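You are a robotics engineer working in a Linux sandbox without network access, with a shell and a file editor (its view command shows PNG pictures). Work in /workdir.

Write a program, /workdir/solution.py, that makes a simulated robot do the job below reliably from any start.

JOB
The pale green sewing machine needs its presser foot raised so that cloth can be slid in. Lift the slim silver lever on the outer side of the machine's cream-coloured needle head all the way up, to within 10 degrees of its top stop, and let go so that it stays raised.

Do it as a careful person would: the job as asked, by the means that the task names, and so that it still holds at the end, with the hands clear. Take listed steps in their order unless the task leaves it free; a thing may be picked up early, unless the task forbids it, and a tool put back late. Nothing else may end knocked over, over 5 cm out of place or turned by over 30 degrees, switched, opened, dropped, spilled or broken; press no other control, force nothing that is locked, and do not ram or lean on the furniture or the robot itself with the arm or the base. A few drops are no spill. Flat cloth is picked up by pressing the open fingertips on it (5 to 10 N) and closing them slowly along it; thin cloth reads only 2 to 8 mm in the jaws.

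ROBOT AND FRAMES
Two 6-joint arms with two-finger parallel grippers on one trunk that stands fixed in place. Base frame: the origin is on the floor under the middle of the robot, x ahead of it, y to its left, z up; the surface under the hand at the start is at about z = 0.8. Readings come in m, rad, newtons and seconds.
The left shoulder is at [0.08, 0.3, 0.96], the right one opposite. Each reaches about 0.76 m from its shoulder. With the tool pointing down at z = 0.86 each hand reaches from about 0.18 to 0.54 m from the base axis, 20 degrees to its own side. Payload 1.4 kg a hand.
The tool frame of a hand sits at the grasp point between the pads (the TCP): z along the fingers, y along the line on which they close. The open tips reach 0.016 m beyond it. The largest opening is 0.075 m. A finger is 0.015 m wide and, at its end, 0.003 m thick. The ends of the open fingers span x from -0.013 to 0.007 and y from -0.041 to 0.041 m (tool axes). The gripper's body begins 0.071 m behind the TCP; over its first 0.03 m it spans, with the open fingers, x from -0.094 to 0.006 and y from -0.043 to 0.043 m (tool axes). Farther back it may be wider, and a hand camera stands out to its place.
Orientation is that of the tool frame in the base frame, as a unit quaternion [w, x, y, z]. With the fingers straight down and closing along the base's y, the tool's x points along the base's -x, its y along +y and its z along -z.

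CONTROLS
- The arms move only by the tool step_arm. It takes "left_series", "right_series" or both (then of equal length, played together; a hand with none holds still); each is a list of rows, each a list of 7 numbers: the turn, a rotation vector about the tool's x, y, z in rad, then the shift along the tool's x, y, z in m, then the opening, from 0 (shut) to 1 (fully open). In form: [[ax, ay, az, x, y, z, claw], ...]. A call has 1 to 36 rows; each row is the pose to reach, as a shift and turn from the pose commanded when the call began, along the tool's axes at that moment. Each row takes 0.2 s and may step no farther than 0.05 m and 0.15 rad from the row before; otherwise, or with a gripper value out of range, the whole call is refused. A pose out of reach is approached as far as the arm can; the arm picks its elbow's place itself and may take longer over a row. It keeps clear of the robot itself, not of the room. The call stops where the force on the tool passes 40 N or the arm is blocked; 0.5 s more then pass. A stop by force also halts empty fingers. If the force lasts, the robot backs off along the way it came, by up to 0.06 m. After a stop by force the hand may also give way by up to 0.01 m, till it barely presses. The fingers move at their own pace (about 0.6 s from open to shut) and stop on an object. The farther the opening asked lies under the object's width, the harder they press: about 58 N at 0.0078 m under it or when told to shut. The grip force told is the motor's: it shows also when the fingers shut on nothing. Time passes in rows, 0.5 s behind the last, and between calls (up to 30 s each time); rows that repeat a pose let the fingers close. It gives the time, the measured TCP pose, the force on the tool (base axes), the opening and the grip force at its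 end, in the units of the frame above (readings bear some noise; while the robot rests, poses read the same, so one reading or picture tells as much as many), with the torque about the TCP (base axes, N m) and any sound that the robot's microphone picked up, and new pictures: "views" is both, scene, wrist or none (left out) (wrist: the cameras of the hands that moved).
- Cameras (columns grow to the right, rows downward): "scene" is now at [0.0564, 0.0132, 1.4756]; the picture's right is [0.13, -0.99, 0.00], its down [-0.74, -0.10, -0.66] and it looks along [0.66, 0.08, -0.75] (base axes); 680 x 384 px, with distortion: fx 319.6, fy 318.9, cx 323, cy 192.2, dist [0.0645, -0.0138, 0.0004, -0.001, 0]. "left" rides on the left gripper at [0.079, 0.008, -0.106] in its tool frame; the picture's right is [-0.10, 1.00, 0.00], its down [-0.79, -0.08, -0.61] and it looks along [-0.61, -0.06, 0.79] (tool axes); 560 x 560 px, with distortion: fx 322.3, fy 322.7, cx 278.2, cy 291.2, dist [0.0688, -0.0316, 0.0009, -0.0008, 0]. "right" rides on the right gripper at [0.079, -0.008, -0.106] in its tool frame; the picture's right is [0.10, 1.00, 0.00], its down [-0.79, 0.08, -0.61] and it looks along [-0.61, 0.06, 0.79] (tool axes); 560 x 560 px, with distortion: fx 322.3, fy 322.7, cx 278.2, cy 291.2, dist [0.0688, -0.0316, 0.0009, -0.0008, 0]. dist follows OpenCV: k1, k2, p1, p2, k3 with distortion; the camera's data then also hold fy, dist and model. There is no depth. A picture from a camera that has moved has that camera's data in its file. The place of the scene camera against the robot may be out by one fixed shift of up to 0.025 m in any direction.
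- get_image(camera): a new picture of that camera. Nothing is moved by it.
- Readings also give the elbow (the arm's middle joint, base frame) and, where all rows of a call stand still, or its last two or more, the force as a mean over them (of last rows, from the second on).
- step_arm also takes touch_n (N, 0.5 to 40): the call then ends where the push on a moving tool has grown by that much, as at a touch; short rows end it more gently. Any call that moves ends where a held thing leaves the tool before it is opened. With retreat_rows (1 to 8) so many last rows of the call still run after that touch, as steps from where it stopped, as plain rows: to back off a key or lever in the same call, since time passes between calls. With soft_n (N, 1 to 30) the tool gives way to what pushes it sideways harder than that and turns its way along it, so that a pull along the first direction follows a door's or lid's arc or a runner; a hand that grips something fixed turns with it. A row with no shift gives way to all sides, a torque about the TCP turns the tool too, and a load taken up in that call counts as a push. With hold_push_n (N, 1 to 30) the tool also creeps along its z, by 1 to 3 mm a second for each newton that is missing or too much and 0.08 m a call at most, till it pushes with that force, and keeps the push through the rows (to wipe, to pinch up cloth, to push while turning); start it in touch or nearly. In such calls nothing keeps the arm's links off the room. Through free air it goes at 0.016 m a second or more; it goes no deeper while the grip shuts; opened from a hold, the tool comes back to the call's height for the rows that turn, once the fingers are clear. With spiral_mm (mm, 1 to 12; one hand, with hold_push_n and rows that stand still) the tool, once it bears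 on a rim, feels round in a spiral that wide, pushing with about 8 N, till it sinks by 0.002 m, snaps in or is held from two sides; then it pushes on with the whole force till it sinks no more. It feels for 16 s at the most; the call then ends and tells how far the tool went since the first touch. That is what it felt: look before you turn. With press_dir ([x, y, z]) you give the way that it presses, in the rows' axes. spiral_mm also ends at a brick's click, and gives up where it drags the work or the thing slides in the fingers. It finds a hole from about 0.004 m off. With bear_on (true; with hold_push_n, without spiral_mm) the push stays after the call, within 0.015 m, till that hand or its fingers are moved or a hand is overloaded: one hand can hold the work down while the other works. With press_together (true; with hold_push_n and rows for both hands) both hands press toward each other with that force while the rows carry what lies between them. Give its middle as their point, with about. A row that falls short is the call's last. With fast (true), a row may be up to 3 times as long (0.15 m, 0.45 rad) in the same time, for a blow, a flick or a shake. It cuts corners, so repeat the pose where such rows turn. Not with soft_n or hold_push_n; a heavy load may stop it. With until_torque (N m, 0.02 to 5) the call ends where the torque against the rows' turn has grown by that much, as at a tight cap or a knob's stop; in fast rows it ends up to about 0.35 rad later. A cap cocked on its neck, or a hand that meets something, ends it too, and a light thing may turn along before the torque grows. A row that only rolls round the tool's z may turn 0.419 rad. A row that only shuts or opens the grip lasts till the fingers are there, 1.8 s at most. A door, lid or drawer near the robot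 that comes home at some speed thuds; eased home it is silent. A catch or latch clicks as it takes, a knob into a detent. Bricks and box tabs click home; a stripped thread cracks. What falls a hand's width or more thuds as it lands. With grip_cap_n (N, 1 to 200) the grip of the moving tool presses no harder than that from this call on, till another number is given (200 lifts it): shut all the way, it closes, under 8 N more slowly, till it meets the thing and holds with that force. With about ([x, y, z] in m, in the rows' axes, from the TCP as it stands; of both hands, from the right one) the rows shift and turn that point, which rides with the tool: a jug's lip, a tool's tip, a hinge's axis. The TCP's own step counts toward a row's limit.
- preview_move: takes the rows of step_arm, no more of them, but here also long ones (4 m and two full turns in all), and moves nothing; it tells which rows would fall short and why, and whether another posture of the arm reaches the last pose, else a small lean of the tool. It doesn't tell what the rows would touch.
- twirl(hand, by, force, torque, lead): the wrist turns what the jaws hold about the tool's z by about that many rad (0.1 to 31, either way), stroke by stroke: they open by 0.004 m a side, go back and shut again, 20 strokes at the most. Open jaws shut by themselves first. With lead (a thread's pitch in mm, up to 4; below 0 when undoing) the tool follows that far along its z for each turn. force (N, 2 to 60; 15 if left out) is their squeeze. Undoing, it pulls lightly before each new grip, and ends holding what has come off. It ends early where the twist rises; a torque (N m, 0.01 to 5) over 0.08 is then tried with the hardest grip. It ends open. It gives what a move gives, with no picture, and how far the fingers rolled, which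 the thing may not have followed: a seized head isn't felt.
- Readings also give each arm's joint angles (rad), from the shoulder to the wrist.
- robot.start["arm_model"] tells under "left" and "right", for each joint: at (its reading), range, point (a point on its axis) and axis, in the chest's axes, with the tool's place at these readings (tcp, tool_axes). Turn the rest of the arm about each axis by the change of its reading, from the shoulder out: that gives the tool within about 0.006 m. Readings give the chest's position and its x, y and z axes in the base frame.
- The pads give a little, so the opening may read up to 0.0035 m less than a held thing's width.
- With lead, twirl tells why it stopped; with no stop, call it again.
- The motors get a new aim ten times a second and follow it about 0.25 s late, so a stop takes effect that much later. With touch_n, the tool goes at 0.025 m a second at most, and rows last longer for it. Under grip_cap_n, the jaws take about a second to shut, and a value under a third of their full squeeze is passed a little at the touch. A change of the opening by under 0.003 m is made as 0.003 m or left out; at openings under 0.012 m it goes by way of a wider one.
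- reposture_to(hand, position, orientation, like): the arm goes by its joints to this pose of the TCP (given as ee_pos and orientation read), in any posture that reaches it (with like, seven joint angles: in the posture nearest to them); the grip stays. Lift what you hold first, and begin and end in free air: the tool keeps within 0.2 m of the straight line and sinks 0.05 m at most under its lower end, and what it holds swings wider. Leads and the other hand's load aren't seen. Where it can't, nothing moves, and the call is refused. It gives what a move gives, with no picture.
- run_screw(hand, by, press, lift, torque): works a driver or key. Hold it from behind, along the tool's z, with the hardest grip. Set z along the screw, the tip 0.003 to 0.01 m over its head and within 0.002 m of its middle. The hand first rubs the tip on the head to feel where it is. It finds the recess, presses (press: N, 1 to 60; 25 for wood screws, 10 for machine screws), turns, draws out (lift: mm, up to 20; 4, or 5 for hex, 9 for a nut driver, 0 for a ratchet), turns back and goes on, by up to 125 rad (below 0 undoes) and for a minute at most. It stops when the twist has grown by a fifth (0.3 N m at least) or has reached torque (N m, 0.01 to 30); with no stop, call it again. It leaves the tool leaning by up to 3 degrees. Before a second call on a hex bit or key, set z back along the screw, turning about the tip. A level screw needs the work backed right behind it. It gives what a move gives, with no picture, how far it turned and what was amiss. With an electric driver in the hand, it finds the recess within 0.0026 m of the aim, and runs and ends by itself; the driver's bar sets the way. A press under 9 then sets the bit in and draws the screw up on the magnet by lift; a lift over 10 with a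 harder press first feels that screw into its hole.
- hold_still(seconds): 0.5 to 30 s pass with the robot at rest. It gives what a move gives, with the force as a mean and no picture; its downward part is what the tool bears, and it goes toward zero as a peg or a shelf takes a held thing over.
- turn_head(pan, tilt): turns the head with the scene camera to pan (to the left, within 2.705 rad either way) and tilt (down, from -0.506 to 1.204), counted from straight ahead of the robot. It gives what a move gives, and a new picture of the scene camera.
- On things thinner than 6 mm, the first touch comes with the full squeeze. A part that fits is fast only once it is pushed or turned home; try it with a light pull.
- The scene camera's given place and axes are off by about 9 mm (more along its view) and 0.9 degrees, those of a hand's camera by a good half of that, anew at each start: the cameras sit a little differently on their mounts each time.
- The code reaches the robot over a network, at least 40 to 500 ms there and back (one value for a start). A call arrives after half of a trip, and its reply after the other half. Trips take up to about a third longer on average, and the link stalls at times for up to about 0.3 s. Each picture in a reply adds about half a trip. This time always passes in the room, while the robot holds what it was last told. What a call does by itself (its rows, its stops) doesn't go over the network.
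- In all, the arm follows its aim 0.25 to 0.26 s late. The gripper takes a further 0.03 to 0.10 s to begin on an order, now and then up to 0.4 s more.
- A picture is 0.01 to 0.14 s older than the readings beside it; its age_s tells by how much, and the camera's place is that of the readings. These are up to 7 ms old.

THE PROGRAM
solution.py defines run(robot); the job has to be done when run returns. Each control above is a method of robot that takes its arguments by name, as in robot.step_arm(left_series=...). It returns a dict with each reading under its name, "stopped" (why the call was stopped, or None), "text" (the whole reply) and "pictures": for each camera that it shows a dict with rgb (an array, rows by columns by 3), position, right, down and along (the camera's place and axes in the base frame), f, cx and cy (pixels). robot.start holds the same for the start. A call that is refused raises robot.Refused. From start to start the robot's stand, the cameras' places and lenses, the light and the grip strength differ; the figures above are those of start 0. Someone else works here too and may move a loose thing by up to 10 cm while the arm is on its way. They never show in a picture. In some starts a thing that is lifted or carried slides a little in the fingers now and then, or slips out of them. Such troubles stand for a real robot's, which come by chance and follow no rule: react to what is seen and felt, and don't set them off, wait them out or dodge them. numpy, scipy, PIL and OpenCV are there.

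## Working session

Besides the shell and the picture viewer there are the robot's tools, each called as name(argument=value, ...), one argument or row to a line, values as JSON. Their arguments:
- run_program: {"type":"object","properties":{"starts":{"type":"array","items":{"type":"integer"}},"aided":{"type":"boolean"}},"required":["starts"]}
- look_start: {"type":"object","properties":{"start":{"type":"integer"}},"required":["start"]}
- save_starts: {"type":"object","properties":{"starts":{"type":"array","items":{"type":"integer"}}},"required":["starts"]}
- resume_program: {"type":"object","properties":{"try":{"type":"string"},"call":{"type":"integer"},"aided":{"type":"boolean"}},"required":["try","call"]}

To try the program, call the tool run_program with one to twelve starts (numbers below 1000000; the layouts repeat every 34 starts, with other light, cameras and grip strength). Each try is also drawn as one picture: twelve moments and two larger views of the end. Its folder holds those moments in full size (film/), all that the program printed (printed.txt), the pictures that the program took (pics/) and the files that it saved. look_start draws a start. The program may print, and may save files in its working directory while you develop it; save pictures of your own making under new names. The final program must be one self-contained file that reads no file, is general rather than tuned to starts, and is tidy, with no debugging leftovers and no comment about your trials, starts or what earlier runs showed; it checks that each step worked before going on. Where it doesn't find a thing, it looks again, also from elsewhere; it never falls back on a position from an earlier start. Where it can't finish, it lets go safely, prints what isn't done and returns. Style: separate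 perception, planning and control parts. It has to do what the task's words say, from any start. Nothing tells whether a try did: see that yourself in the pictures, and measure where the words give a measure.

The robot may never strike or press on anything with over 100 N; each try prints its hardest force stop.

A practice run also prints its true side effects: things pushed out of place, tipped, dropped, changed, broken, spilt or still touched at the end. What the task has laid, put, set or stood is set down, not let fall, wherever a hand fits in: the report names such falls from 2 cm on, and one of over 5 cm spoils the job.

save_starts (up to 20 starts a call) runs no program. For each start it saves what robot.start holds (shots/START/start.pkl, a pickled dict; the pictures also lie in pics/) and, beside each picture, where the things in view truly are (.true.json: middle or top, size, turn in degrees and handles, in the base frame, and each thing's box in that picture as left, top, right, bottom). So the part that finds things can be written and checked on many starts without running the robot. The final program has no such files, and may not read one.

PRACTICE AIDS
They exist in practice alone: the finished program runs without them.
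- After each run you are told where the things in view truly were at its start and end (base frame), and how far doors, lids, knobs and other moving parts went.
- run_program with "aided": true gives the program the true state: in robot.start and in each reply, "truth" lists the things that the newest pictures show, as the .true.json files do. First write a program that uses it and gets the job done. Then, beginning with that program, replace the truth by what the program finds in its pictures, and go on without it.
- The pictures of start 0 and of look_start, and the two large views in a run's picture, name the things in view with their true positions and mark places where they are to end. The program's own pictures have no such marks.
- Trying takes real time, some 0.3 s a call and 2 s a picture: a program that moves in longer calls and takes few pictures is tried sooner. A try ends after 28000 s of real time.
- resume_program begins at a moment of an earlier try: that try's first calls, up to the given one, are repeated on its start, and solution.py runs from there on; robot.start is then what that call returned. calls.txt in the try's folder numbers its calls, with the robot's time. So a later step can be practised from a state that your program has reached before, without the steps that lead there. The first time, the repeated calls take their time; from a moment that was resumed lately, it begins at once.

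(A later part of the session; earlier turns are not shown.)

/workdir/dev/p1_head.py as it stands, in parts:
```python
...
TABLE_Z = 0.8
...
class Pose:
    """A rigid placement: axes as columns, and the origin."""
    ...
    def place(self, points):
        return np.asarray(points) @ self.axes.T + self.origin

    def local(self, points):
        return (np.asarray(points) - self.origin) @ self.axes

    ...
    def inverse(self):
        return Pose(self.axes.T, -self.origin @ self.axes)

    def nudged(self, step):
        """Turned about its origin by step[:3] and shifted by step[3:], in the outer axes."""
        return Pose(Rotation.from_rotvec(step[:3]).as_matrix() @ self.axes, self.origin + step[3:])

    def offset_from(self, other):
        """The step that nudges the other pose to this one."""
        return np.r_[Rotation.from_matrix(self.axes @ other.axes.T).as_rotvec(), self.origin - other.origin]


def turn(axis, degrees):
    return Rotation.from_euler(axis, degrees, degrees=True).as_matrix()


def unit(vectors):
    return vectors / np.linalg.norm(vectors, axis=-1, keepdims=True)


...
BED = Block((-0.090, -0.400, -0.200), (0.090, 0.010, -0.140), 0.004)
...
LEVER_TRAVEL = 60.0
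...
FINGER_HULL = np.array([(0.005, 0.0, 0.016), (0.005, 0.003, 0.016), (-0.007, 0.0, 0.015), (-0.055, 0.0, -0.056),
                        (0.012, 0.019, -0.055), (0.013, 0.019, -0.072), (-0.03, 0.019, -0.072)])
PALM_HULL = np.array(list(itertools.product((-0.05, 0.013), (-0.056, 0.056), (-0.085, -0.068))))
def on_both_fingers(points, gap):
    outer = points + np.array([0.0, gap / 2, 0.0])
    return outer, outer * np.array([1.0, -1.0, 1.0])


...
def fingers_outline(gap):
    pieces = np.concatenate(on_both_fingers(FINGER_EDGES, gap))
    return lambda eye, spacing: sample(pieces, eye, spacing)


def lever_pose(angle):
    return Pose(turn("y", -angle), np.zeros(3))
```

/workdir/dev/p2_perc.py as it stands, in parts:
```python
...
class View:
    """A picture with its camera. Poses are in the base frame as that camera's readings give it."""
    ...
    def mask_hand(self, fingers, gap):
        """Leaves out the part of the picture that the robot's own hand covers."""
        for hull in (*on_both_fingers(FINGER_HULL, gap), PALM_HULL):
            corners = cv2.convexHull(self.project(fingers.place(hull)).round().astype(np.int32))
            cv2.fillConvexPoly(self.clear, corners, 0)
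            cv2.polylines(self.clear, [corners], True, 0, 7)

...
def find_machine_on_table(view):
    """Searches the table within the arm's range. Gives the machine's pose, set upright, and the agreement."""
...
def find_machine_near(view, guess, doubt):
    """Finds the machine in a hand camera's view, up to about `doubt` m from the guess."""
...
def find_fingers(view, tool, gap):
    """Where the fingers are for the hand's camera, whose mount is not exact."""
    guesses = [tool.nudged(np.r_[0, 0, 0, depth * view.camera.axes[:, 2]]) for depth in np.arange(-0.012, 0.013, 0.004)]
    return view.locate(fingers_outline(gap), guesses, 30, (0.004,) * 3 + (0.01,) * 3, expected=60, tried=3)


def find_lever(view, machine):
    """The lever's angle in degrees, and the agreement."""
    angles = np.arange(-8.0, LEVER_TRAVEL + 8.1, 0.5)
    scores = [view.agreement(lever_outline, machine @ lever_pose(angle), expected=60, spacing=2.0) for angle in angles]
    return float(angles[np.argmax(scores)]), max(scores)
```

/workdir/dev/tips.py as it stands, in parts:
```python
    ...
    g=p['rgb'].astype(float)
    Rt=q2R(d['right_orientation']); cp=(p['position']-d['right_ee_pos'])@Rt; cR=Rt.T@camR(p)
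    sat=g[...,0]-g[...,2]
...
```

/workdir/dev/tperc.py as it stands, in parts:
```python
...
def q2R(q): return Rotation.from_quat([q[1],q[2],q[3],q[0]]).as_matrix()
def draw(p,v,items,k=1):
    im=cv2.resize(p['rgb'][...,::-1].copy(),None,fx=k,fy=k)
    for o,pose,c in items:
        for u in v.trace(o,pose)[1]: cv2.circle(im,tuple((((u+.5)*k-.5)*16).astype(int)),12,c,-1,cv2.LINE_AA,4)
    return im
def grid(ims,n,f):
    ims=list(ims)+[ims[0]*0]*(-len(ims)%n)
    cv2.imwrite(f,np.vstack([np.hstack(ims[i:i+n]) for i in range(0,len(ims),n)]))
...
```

View /workdir/pics/z.png

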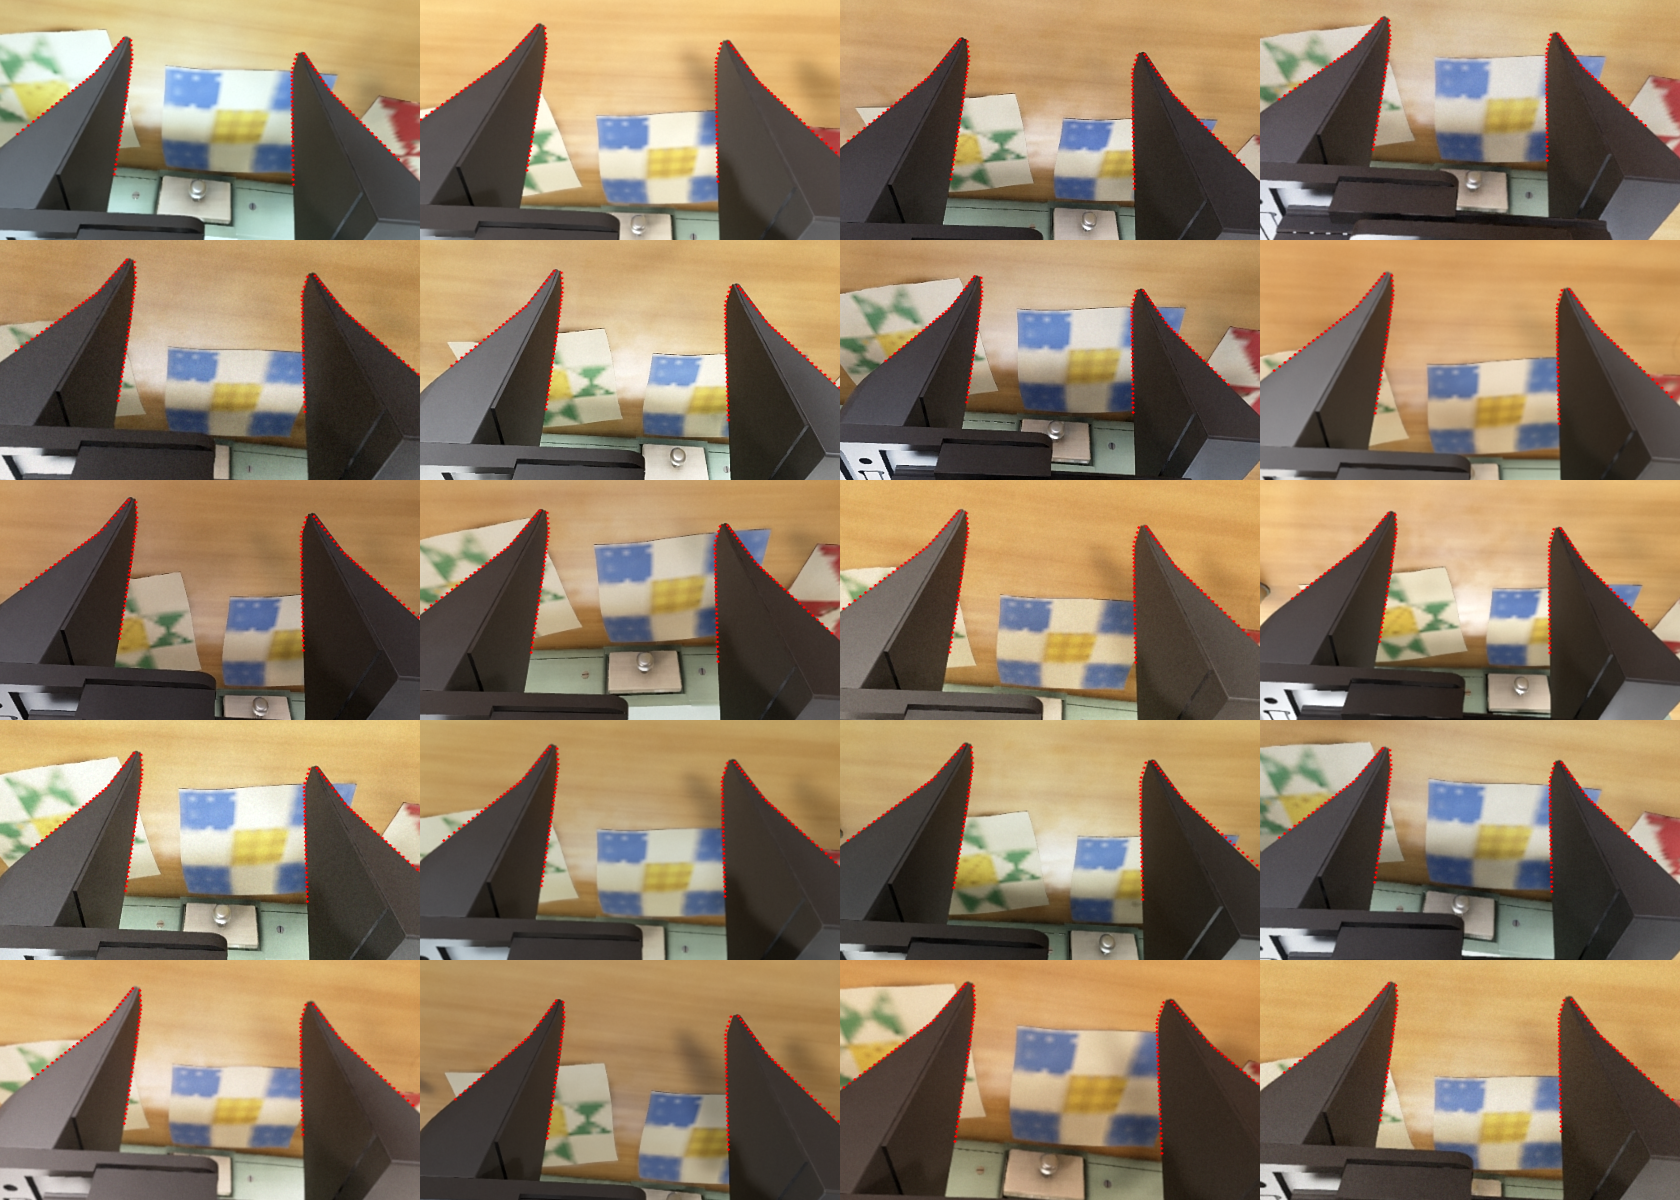

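View /workdir/pics/a.png

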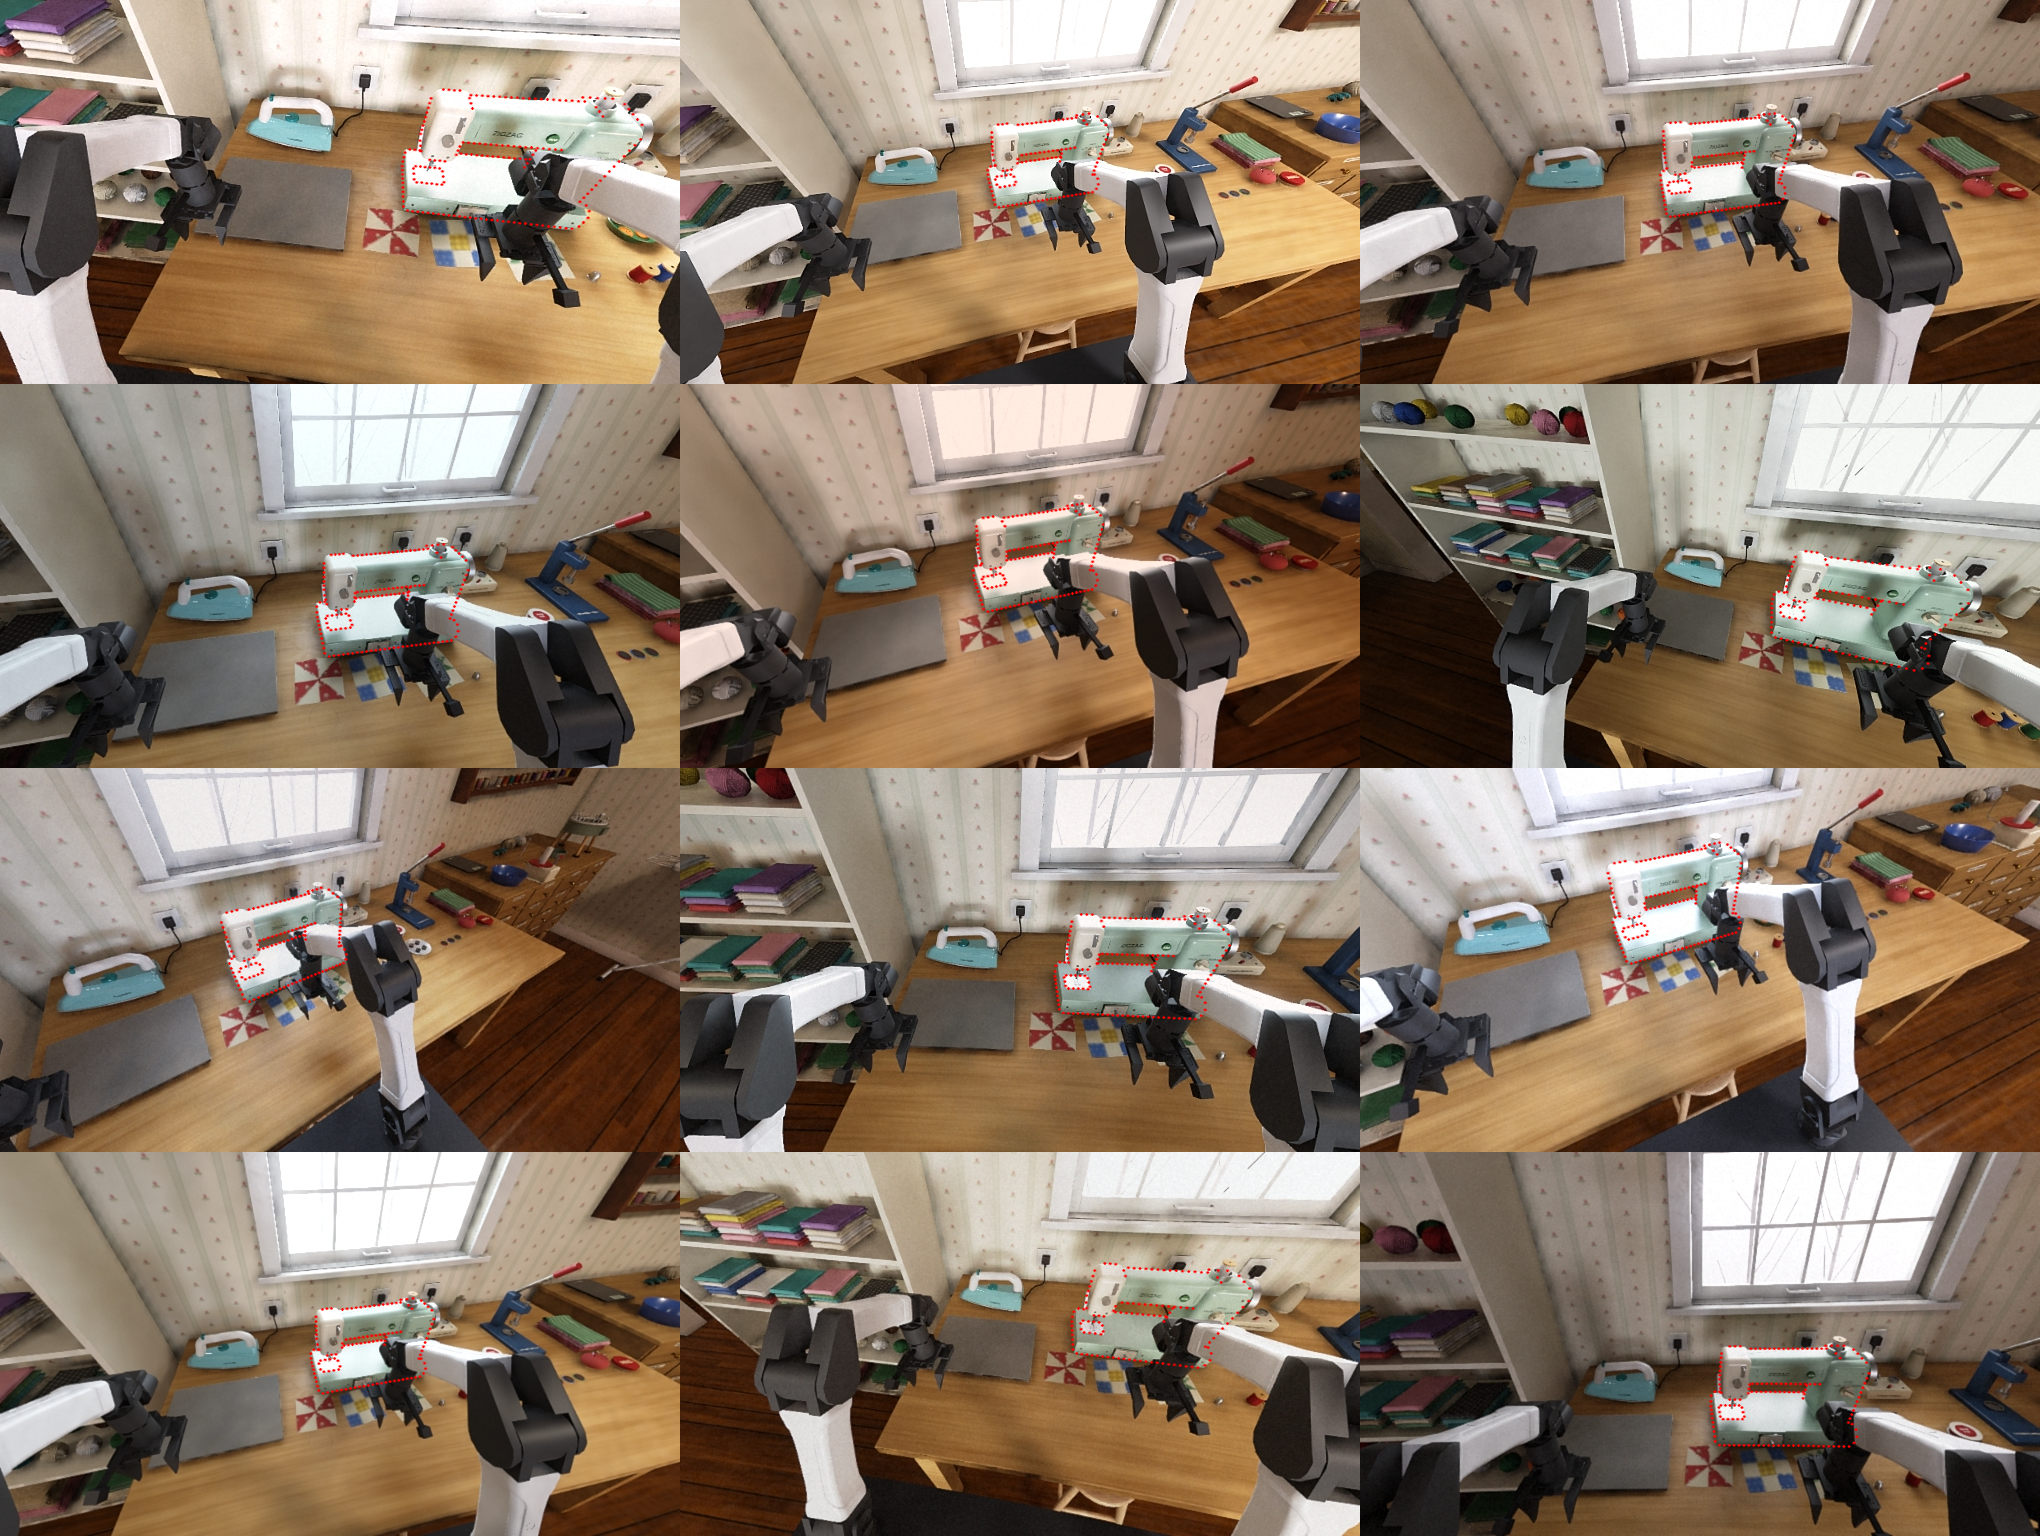

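```bash
cd /workdir/dev; cat > tperc2.py <<'E'
from tperc import *
L=pickle.load(open('/workdir/runs/003_start0/log.pkl','rb'))
rng=np.random.default_rng(0); P0=np.array([.688,-.14,1.0]); ims=[]
for tag,r in L:
    if 'right' not in r.get('pictures',{}) or tag=='v5': continue
    p=r['pictures']['right']; v=View(p); tool=Pose(q2R(r['right_orientation']),np.array(r['right_ee_pos']))
    f,fs=find_fingers(v,tool,r['right_finger_gap']); print(tag,'fing',(tool.inverse()@f).origin,round(fs,2)); v.mask_hand(f,.075)
    for k in range(4):
        g=Pose(np.eye(3),P0).nudged(np.r_[rng.normal(0,.04,3),rng.normal(0,.02,3)])
        t=time.time(); m,sc=find_machine_near(v,g,.07); a,ls=find_lever(v,m)
        print('   ',m.origin-P0,np.degrees(Rotation.from_matrix(m.axes).as_rotvec()).round(1),round(sc,2),a,round(ls,2),round(time.time()-t,1))
    im=draw(p,v,[(machine_outline,m,(0,0,255)),(lever_outline,m@lever_pose(a),(0,255,0))]); im[v.clear==0,0]=200; ims.append(im)
    print('   false',[round(find_machine_near(v,Pose(np.eye(3),P0+o),.05)[1],2) for o in ([0,0,.15],[.15,.1,0],[0,.1,-.12])])
grid(ims,4,'../pics/z.png')
for s in range(0,34,3):
    d=pickle.load(open(f'../shots/{s}/start.pkl','rb')); p=dict(d['pictures']['scene'])
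    b=[x for x in json.load(open(f'../shots/{s}/pics/000_scene.true.json'))['things'] if x['name']=='sewing machine'][0]['box']
    im=p['rgb'].copy(); im[b[1]-5:b[3]+5,b[0]-5:b[2]+5]=cv2.flip(im[b[1]-5:b[3]+5,b[0]-5:b[2]+5],-1); p['rgb']=im
    print(s,'false scene',find_machine_on_table(View(p))[1])
E
python tperc2.py
```

```text
v0 fing [-0.0051 -0.003   0.0005] 0.98
    [ 0.0077 -0.0094 -0.0182] [1.6 1.4 0. ] 0.68 64.0 0.62 0.8
    [ 0.0076 -0.0093 -0.0182] [1.6 1.4 0. ] 0.68 64.0 0.62 0.8
    [ 0.0076 -0.0093 -0.0182] [1.6 1.4 0. ] 0.68 63.0 0.62 0.8
    [ 0.0077 -0.0094 -0.0183] [1.6 1.4 0. ] 0.68 64.0 0.62 0.8
   false [0.38, 0.31, 0.33]
v1 fing [-0.0052 -0.003   0.0007] 0.96
    [ 0.0106 -0.0087 -0.0172] [1.7 1.5 0.4] 0.65 53.0 0.66 0.8
    [ 0.0106 -0.0087 -0.0172] [1.7 1.5 0.4] 0.65 53.0 0.65 0.8
    [ 0.0789 -0.0446  0.0036] [ 2.7  2.  -0.1] 0.35 67.5 0.25 0.7
    [-0.0356  0.1058  0.0675] [2.5 7.  1.2] 0.34 55.0 0.12 0.8
   false [0.24, 0.28, 0.26]
v2 fing [-0.0053 -0.0028  0.0009] 0.88
    [ 0.0068 -0.0044 -0.0147] [1.3 0.  0.6] 0.46 58.5 0.78 0.8
    [ 0.0083 -0.0063 -0.0137] [1.2 0.8 0.6] 0.58 60.5 0.73 0.7
    [ 0.0083 -0.0063 -0.0137] [1.2 0.8 0.6] 0.58 61.0 0.73 0.8
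    [ 0.0083 -0.0064 -0.0138] [1.2 0.7 0.6] 0.58 61.0 0.72 0.8
   false [0.17, 0.38, 0.16]
v3 fing [-0.0051 -0.0028  0.0011] 0.88
    [-0.0199  0.0251  0.0025] [ 3.1 -1.8  3.8] 0.38 59.0 0.36 0.9
    [ 0.007  -0.0085 -0.0106] [ 1.  -0.   0.6] 0.67 61.0 0.66 0.8
    [ 0.0054  0.0324 -0.0107] [-6.4  1.3  0.5] 0.28 42.0 0.2 0.8
    [ 0.0073 -0.0057 -0.0098] [0.9 0.3 0.5] 0.61 60.0 0.87 1.0
   false [0.14, 0.51, 0.31]
v4 fing [-0.0051 -0.0029  0.0013] 0.88
    [-0.0106  0.0196 -0.0044] [-1.7 -1.8 -0.7] 0.37 61.0 0.38 1.2
    [ 0.008  -0.0127 -0.0142] [ 1.1 -1.1  0.7] 0.59 58.0 0.86 1.1
    [ 0.0085 -0.0071 -0.0096] [1.  0.4 0.6] 0.69 59.5 0.93 1.1
    [-0.051   0.0778 -0.0076] [ 8.9 -1.5  4.8] 0.27 67.0 0.21 1.2
   false [0.21, 0.44, 0.18]
v6 fing [-0.0053 -0.0032  0.0008] 0.96
    [ 0.0099 -0.0069 -0.0187] [2.  2.5 1.6] 0.71 68.0 0.75 1.0
    [ 0.0099 -0.0069 -0.0187] [2.  2.5 1.6] 0.71 68.0 0.75 0.9
    [ 0.0438 -0.011  -0.0097] [1.3 3.  5.2] 0.48 54.0 0.16 1.0
    [ 0.0099 -0.0069 -0.0186] [2.  2.5 1.6] 0.71 68.0 0.75 0.8
   false [0.26, 0.34, 0.41]
v7 fing [-0.0052 -0.0032  0.0007] 0.93
    [ 0.0027 -0.0063 -0.0183] [ 2.   3.1 -0.1] 0.74 61.0 0.76 0.7
    [ 0.0021 -0.0097 -0.0217] [-1.3  1.7 -2.2] 0.5 68.0 0.58 0.7
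    [ 0.0028 -0.0064 -0.0183] [ 2.   3.1 -0. ] 0.74 61.5 0.76 0.8
    [-0.0117  0.0018 -0.0142] [-0.2  0.1 -0.3] 0.53 25.5 0.42 0.8
   false [0.5, 0.36, 0.18]
0 false scene 0.32002062917772955
3 false scene 0.3573712402909726
6 false scene 0.36766109961760746
9 false scene 0.4328303717310799
12 false scene 0.3292724772238783
15 false scene 0.33014965786823774
18 false scene 0.37829644633393744
21 false scene 0.34597102499985194
24 false scene 0.32752068397376927
27 false scene 0.32396097090455594
30 false scene 0.33771313301639405
33 false scene 0.3554148092201964
```

View /workdir/pics/z.png

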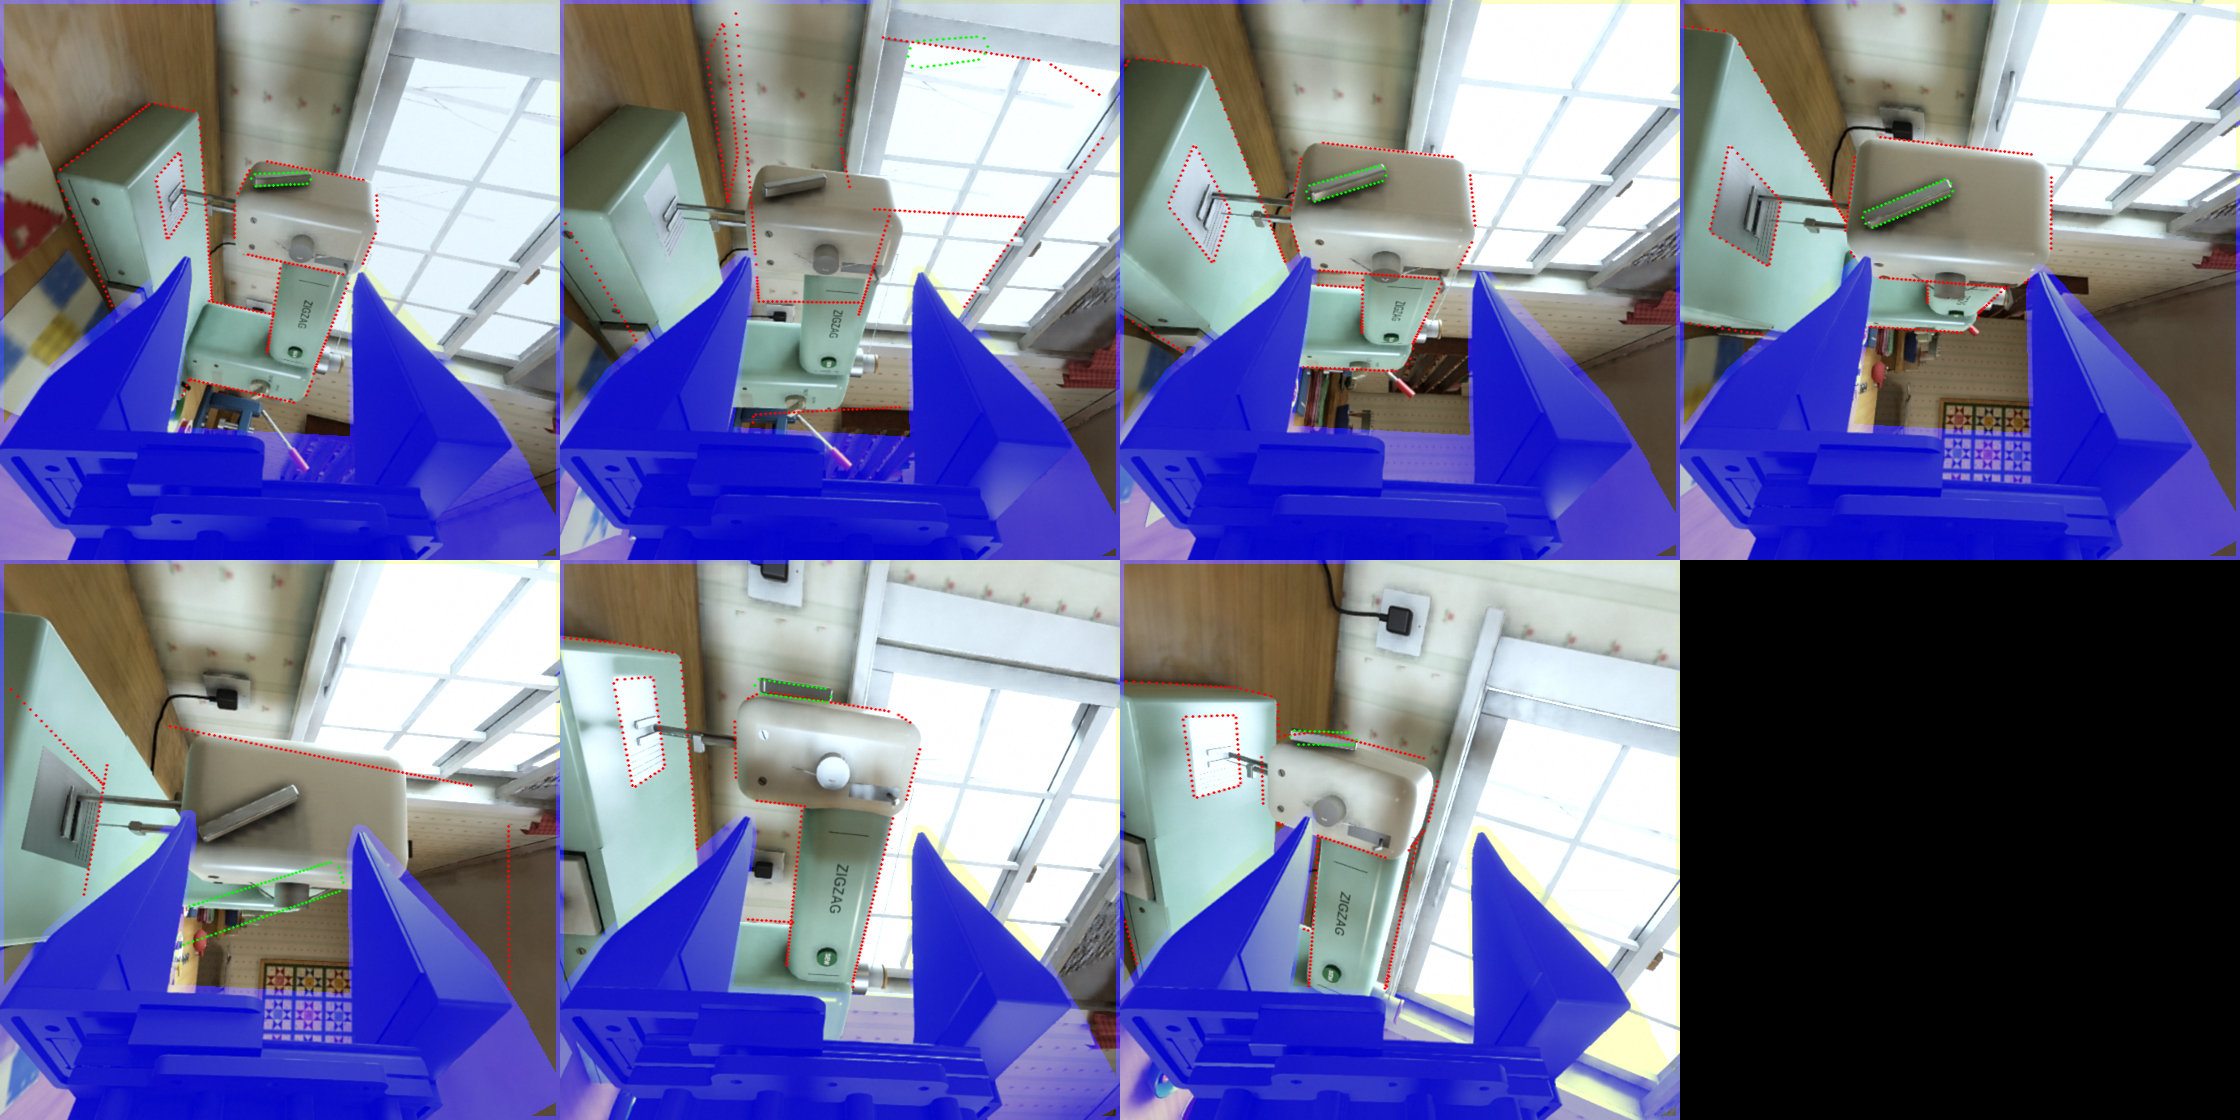

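```bash
cd /workdir/dev; cat > p2_perc.py <<'E'
# ---------------------------------------------------------------- perception

class View:
    """A picture with its camera. Poses are in the base frame as that camera's readings give it."""

    def __init__(self, picture):
        axes = np.array([picture["right"], picture["down"], picture["along"]]).T
        self.camera = Pose(Rotation.from_matrix(axes).as_matrix(), np.array(picture["position"], float))
        self.focal = (float(picture["f"]), float(picture.get("fy", picture["f"])))
        self.centre = (float(picture["cx"]), float(picture["cy"]))
        self.distortion = [float(k) for k in picture.get("dist", np.zeros(5))]
        rgb = np.asarray(picture["rgb"], np.float32)
        self.tones = cv2.GaussianBlur(np.log(rgb + 0.25 * rgb.mean() + 1.0), (0, 0), 0.7)
        self.clear = np.pad(np.ones(np.subtract(rgb.shape[:2], 8), np.uint8), 4)

    def project(self, points):
        return self._through_lens(*np.moveaxis(self.camera.local(points), -1, 0))

    def _through_lens(self, x, y, z):
        z = np.maximum(z, 0.005)
        x, y = x / z, y / z
        k1, k2, p1, p2, k3 = self.distortion
        r2 = np.minimum(x * x + y * y, 2.0)
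        radial = 1 + r2 * (k1 + r2 * (k2 + r2 * k3)) + 2 * (p1 * y + p2 * x)
        return np.stack([(x * radial + p2 * r2) * self.focal[0] + self.centre[0],
                         (y * radial + p1 * r2) * self.focal[1] + self.centre[1]], axis=-1)

    def mask_hand(self, fingers, gap):
        """Leaves out the part of the picture that the robot's own hand covers."""
        for hull in (*on_both_fingers(FINGER_HULL, gap), PALM_HULL):
            corners = cv2.convexHull(self.project(fingers.place(hull)).round().astype(np.int32))
            cv2.fillConvexPoly(self.clear, corners, 0)
            cv2.polylines(self.clear, [corners], True, 0, 7)

    def shows(self, pixels):
        columns, rows = np.clip(pixels.round(), 0, np.subtract(self.clear.shape[::-1], 1)).astype(int).T
        return self.clear[rows, columns] > 0

    def trace(self, outline, pose, spacing=4.0):
        """The outline's points in the clear part of the picture: in its own frame, in pixels, and their normals."""
        points, directions = outline(pose.local(self.camera.origin), spacing / self.focal[0])
        pixels = self.project(pose.place(points))
        tangents = self.project(pose.place(points + 1e-4 * directions)) - pixels
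        shown = self.shows(pixels)
        return points[shown], pixels[shown], _across(unit(tangents[shown]))

    def edge_field(self, blur):
        """Each pixel's edge as (cos, sin) of twice its normal's angle, of length 1 where it is distinct."""
        dx, dy = (cv2.Sobel(self.tones, cv2.CV_32F, *order, scale=1 / 8) for order in ((1, 0), (0, 1)))
        xx, yy, xy = (cv2.GaussianBlur((a * b).sum(2), (0, 0), blur) for a, b in ((dx, dx), (dy, dy), (dx, dy)))
        weight = self.clear / (xx + yy + 0.04 ** 2 / (1 + blur))
        return (np.dstack([xx - yy, 2 * xy]) * weight[..., None]).astype(np.float32)

    def best_offset(self, field, outline, pose, offsets):
        """Tries the outline at each offset from the pose; gives the best score and its pose."""
        points, _, normals = self.trace(outline, pose, 8.0)
        if len(points) < 12:
            return 0.0, pose
        seen = self.camera.local(pose.place(points)).astype(np.float32)
        shifts = (offsets @ self.camera.axes).astype(np.float32)
        found = _pick(field, self._through_lens(*(shifts.T[:, :, None] + seen.T[:, None, :])))
        doubled = np.c_[normals[:, 0] ** 2 - normals[:, 1] ** 2, 2 * normals[:, 0] * normals[:, 1]]
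        scores = np.tensordot(found, doubled.astype(np.float32), 2) / (len(points) + 10)
        return scores.max(), Pose(pose.axes, pose.origin + offsets[scores.argmax()])

    def nearest_edges(self, pixels, normals, reach):
        """How far along each normal the most telling edge lies, and how distinct it is, from 0 to 1."""
        steps = np.arange(-reach - 0.5, reach + 0.51, 0.25)
        line = pixels[:, None] + steps[:, None] * normals[:, None]
        strips = np.array([_pick(self.tones, line + k * _across(normals)[:, None], cv2.INTER_CUBIC) for k in (-2, 0, 2)])
        slopes = strips[:, :, 4:] - strips[:, :, :-4]
        contrast = np.linalg.norm(slopes.mean(0), axis=2)
        unevenness = np.linalg.norm(strips[2] - strips[0], axis=2)[:, 2:-2] / 2
        peaks = (contrast >= np.roll(contrast, 1, 1)) & (contrast >= np.roll(contrast, -1, 1))
        peaks[:, [0, -1]] = False
        trust = peaks * contrast ** 2 / (contrast ** 2 + unevenness ** 2 + 0.04 ** 2)
        best = (trust * np.sqrt(contrast) * np.exp(-(steps[2:-2] / reach) ** 2)).argmax(1)
        return steps[2:-2][best], trust[np.arange(len(best)), best]

    def agreement(self, outline, pose, expected):
        """The share of the outline that lies on edges. It counts as having `expected` points at least."""
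        _, pixels, normals = self.trace(outline, pose)
        if len(pixels) == 0:
            return 0.0
        gaps, trust = self.nearest_edges(pixels, normals, 3)
        return float((trust / (1 + (gaps / 1.3) ** 4)).sum() / max(len(pixels), expected))

    def refine(self, outline, pose, prior, spread, reaches):
        """Fits the pose to the edges, held softly to the prior by its spread (three rad, three m)."""
        stiffness = np.diag(np.asarray(spread) ** -2.0)
        for reach in reaches:
            points, pixels, normals = self.trace(outline, pose)
            if len(points) < 12:
                break
            gaps, trust = self.nearest_edges(pixels, normals, reach)
            slopes = np.stack([((self.project(pose.nudged(1e-5 * e).place(points)) - pixels) * normals).sum(1) / 1e-5
                               for e in np.eye(6)], axis=1)
            step = np.zeros(6)
            for _ in range(5):
                weights = trust / (1 + ((slopes @ step - gaps) / (0.4 * reach)) ** 2) / reach
                step = np.linalg.solve(slopes.T @ (slopes * weights[:, None]) + stiffness,
                                       slopes.T @ (gaps * weights) - stiffness @ pose.offset_from(prior))
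            pose = pose.nudged(step)
        return pose

    def locate(self, outline, guesses, offsets, blur, spread, expected, tried):
        """The best fit of the outline around any of the guessed poses, with its agreement."""
        field = self.edge_field(blur)
        ranked = sorted(((*self.best_offset(field, outline, guess, offsets), guess) for guess in guesses),
                        key=lambda entry: -entry[0])
        fits = [self.refine(outline, shifted, guess, spread, (10, 8, 6, 4, 3, 3, 2, 2))
                for _, shifted, guess in ranked[:tried]]
        return max(((fit, self.agreement(outline, fit, expected)) for fit in fits), key=lambda entry: entry[1])


def _pick(image, pixels, method=cv2.INTER_LINEAR):
    return cv2.remap(image, pixels.astype(np.float32), None, method, borderMode=cv2.BORDER_REPLICATE)


def _across(directions):
    return np.c_[directions[:, 1], -directions[:, 0]]


def _grid(step, *counts):
    """Points `step` apart, from -count to +count steps along each axis."""
    return step * np.array(list(itertools.product(*(range(-n, n + 1) for n in counts))), float)


def find_machine_on_table(view):
    """Searches the table within the arm's range. Gives the machine's pose, set upright, and the agreement."""
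    middle = np.array([0.7, -0.1, TABLE_Z - BED.low[2]])
    guesses = [Pose(turn("z", yaw), middle + cell) for cell in _grid(0.11, 2, 4, 0) for yaw in range(-24, 25, 6)]
    spread = (0.015, 0.015, 0.1, 0.1, 0.1, 0.015)
    pose, score = view.locate(machine_outline, guesses, _grid(0.01, 5, 5, 1), 1.0, spread, expected=100, tried=12)
    yaw = np.degrees(np.arctan2(pose.axes[1, 0], pose.axes[0, 0]))
    return Pose(turn("z", yaw), pose.origin), score


def find_machine_near(view, guess, doubt):
    """Finds the machine in a hand camera's view, up to `doubt` m from the guess along each axis."""
    guesses = [guess.nudged(np.r_[tilt, 0, 0, 0]) for tilt in _grid(min(doubt, 0.06), 1, 1, 1)]
    offsets = _grid(doubt / 10, 10, 10, 10) if doubt > 0.03 else _grid(doubt / 5, 5, 5, 5)
    return view.locate(machine_outline, guesses, offsets, 2.5, (0.1,) * 6, expected=120, tried=10)


def find_fingers(view, tool, gap):
    """Where the fingers are for the hand's camera, whose mount is not exact."""
    spread = (0.004,) * 3 + (0.01,) * 3
    return view.locate(fingers_outline(gap), [tool], _grid(0.002, 9, 9, 9), 2.0, spread, expected=60, tried=1)


def find_lever(view, machine):
    """The lever's angle in degrees, and the agreement."""
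    angles = np.arange(-8.0, LEVER_TRAVEL + 8.1, 0.5)
    scores = [view.agreement(lever_outline, machine @ lever_pose(angle), expected=30) for angle in angles]
    return float(angles[np.argmax(scores)]), max(scores)


E
python tperc2.py; python tperc.py
```

```text
v0 fing [-0.0051 -0.003   0.0005] 0.97
    [ 0.0077 -0.0096 -0.0182] [1.7 1.3 0. ] 0.72 64.0 0.59 1.2
    [ 0.0076 -0.0096 -0.0182] [1.7 1.3 0. ] 0.72 64.0 0.59 1.3
    [ 0.0076 -0.0096 -0.0182] [1.7 1.3 0. ] 0.72 64.0 0.59 1.3
    [ 0.0076 -0.0096 -0.0182] [1.7 1.3 0. ] 0.72 64.0 0.59 1.3
   false [0.46, 0.33, 0.37]
v1 fing [-0.0052 -0.0029  0.0007] 0.95
    [ 0.0106 -0.0089 -0.0172] [1.8 1.5 0.5] 0.67 63.0 0.67 1.2
    [ 0.0106 -0.0089 -0.0172] [1.7 1.5 0.5] 0.68 63.0 0.68 1.4
    [ 0.0107 -0.009  -0.0172] [1.8 1.5 0.4] 0.68 63.0 0.67 1.3
    [ 0.0106 -0.009  -0.0172] [1.8 1.5 0.5] 0.68 63.0 0.66 1.4
   false [0.44, 0.42, 0.37]
v2 fing [-0.0053 -0.0028  0.0009] 0.86
    [ 0.0083 -0.007  -0.0137] [1.4 0.7 0.6] 0.62 62.0 0.67 1.2
    [ 0.0084 -0.0071 -0.0138] [1.4 0.7 0.6] 0.62 62.0 0.67 1.2
    [ 0.0083 -0.0071 -0.0138] [1.4 0.7 0.6] 0.62 62.0 0.67 1.3
    [ 0.0084 -0.0071 -0.0138] [1.4 0.7 0.6] 0.62 62.0 0.67 1.2
   false [0.28, 0.45, 0.35]
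v3 fing [-0.0051 -0.0028  0.001 ] 0.85
    [ 0.0073 -0.0058 -0.0098] [0.9 0.3 0.5] 0.66 60.0 0.9 1.3
    [ 0.0073 -0.0058 -0.0098] [0.9 0.3 0.5] 0.67 60.0 0.9 1.5
    [ 0.0073 -0.0058 -0.0098] [0.9 0.3 0.5] 0.67 60.0 0.9 1.6
    [ 0.0073 -0.0058 -0.0098] [0.9 0.3 0.5] 0.67 60.0 0.9 1.7
   false [0.31, 0.47, 0.38]
v4 fing [-0.005  -0.0028  0.0012] 0.84
    [ 0.0084 -0.0071 -0.0096] [1.  0.4 0.6] 0.74 59.5 0.94 1.4
    [ 0.0084 -0.0071 -0.0096] [1.  0.3 0.6] 0.74 59.5 0.94 1.2
    [ 0.0082 -0.007  -0.0096] [1.  0.3 0.6] 0.74 59.5 0.93 1.4
    [ 0.0084 -0.0071 -0.0096] [1.1 0.4 0.6] 0.74 59.5 0.94 1.3
   false [0.29, 0.38, 0.3]
v6 fing [-0.0053 -0.0032  0.0008] 0.93
    [ 0.01   -0.0069 -0.0187] [2.  2.5 1.6] 0.7 68.0 0.76 1.3
    [ 0.01   -0.0069 -0.0187] [2.  2.5 1.6] 0.7 68.0 0.77 1.2
    [ 0.0099 -0.0069 -0.0187] [2.  2.5 1.6] 0.7 68.0 0.75 1.3
    [ 0.01   -0.0068 -0.0186] [2.  2.5 1.6] 0.7 68.0 0.77 1.3
   false [0.46, 0.39, 0.58]
v7 fing [-0.0052 -0.0031  0.0007] 0.9
    [ 0.0028 -0.0063 -0.0183] [ 2.   3.  -0.1] 0.75 67.5 0.69 1.2
    [ 0.0028 -0.0063 -0.0183] [ 2.   3.1 -0.1] 0.75 67.5 0.71 0.9
    [ 0.0027 -0.0063 -0.0183] [ 2.   3.  -0.1] 0.75 67.0 0.69 0.9
    [ 0.0018 -0.0066 -0.0186] [2.2 2.5 1.3] 0.67 66.0 0.64 1.1
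   false [0.51, 0.33, 0.36]
0 false scene 0.3960348802563053
3 false scene 0.4193229085819699
6 false scene 0.4261784990756255
9 false scene 0.48526527012820303
12 false scene 0.39417080874725813
15 false scene 0.36787663671223864
18 false scene 0.47043134547510035
21 false scene 0.39256503210995
24 false scene 0.33792975941852943
27 false scene 0.39756944198032035
30 false scene 0.4369547431945703
33 false scene 0.3979498138672599
0 [-0.001  0.001  0.015] -0.6 0.53 0.8 | fing [-0.0051 -0.0033  0.0009] [-0.1  0.2  0. ] 0.92
1 [-0.019  0.011 -0.018] -0.5 0.65 0.8 | fing [ 0.0038 -0.0038 -0.0031] [-0.2  0.3  0.1] 0.91
2 [0.008 0.009 0.02 ] -0.3 0.73 0.8 | fing [-0.0035 -0.0034 -0.0021] [ 0.1  0.3 -0. ] 0.91
3 [ 0.001  0.017 -0.011] -0.1 0.59 0.8 | fing [ 0.0024 -0.0057  0.0116] [-0.1  0.2  0.1] 0.95
4 [0.006 0.009 0.012] 1.0 0.63 0.8 | fing [ 0.005  -0.0005  0.0011] [ 0.1  0.2 -0. ] 0.93
5 [-0.002 -0.023  0.018] 0.3 0.74 0.8 | fing [-0.0004  0.0017  0.0004] [-0.1  0.3  0. ] 0.9
6 [ 0.043  0.018 -0.006] -1.3 0.62 0.8 | fing [-0.0095 -0.0001  0.0101] [-0.2  0.1  0.1] 0.95
7 [ 0.019  0.008 -0.004] 1.0 0.74 0.9 | fing [-0.0015 -0.0016 -0.001 ] [-0.3  0.2  0.2] 0.94
8 [ 0.019 -0.023  0.016] 0.8 0.66 0.8 | fing [ 0.0034 -0.0004  0.0022] [-0.2  0.2  0.1] 0.86
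9 [-0.011  0.012  0.009] 0.2 0.59 0.8 | fing [ 0.0004 -0.0034 -0.0015] [ 0.4  0.2 -0.1] 0.9
10 [ 0.004 -0.006  0.003] 0.4 0.72 0.8 | fing [ 0.0001 -0.004  -0.0015] [-0.1  0.2  0.1] 0.91
11 [ 0.013 -0.006 -0.005] 0.6 0.7 0.8 | fing [-0.0067 -0.0026  0.0079] [-0.4  0.1  0.2] 0.95
12 [ 0.011  0.014 -0.008] 0.0 0.61 0.9 | fing [-0.0013  0.0018  0.0002] [-0.   0.2  0.1] 0.9
13 [0.016 0.012 0.02 ] -0.2 0.7 0.9 | fing [0.0011 0.0002 0.0005] [ 0.3  0.2 -0.1] 0.89
14 [ 0.011 -0.011  0.007] -0.4 0.65 1.0 | fing [ 0.0033 -0.0013 -0.002 ] [-0.4  0.2  0.2] 0.85
15 [ 0.039 -0.005  0.018] 0.0 0.59 0.8 | fing [-0.0021 -0.0035  0.0046] [ 0.2  0.2 -0.1] 0.93
16 [-0.    -0.014 -0.003] 0.5 0.74 0.9 | fing [-0.0015  0.0009  0.0034] [-0.2  0.2  0.1] 0.92
17 [-0.011  0.001  0.004] 0.6 0.72 0.9 | fing [-0.0045  0.0029 -0.0013] [-0.5  0.2  0.2] 0.89
18 [-0.002 -0.036 -0.004] -0.6 0.68 0.8 | fing [ 0.0097  0.0017 -0.0114] [-0.1  0.3  0.1] 0.86
19 [-0.015  0.011 -0.015] 0.6 0.67 1.0 | fing [ 0.0012 -0.0008  0.0035] [-0.1  0.2  0. ] 0.93
20 [-0.013 -0.022  0.004] -0.4 0.66 0.8 | fing [ 0.0014 -0.0063  0.0015] [ 0.   0.2 -0. ] 0.97
21 [0.014 0.018 0.005] 0.5 0.64 0.9 | fing [ 0.0002  0.001  -0.0001] [-0.   0.2  0. ] 0.92
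22 [ 0.02  0.01 -0.  ] 0.4 0.72 0.9 | fing [ 0.0018 -0.0013  0.0071] [-0.2  0.2  0.1] 0.94
23 [ 0.014 -0.013  0.019] 0.6 0.67 0.8 | fing [-0.0014 -0.0039 -0.0003] [ 0.3  0.2 -0.1] 0.93
24 [-0.017 -0.019  0.016] -0.1 0.68 0.9 | fing [-0.0019 -0.0005  0.0023] [ 0.   0.1 -0. ] 0.95
25 [0.015 0.002 0.015] -0.1 0.6 0.9 | fing [ 0.0016 -0.0015  0.0022] [-0.3  0.2  0.2] 0.88
26 [ 0.006 -0.013  0.006] 1.0 0.59 1.0 | fing [-0.0052 -0.0021  0.0015] [-0.   0.2  0. ] 0.95
27 [ 0.013  0.003 -0.   ] -0.1 0.66 0.9 | fing [-0.0035 -0.0027 -0.0016] [-0.   0.1  0. ] 0.94
28 [-0.004  0.012  0.016] 0.5 0.67 0.9 | fing [ 0.0023 -0.0026 -0.0044] [-0.1  0.3  0.1] 0.9
29 [-0.013  0.014 -0.005] -0.4 0.68 1.0 | fing [-0.001   0.0023 -0.0002] [-0.2  0.2  0. ] 0.94
30 [ 0.004 -0.008  0.004] 1.2 0.63 0.9 | fing [0.0008 0.0002 0.0016] [-0.1  0.2  0.1] 0.87
31 [ 0.014 -0.013  0.019] -0.2 0.69 0.9 | fing [-0.0015 -0.0051 -0.0033] [-0.2  0.2  0.1] 0.95
32 [-0.007 -0.014  0.012] 0.7 0.67 0.9 | fing [-0.0015 -0.0002  0.003 ] [0.1 0.2 0. ] 0.9
33 [-0.018 -0.01   0.003] 1.3 0.69 0.9 | fing [-0.0081 -0.0048  0.0028] [-0.3  0.1  0.1] 0.95
```

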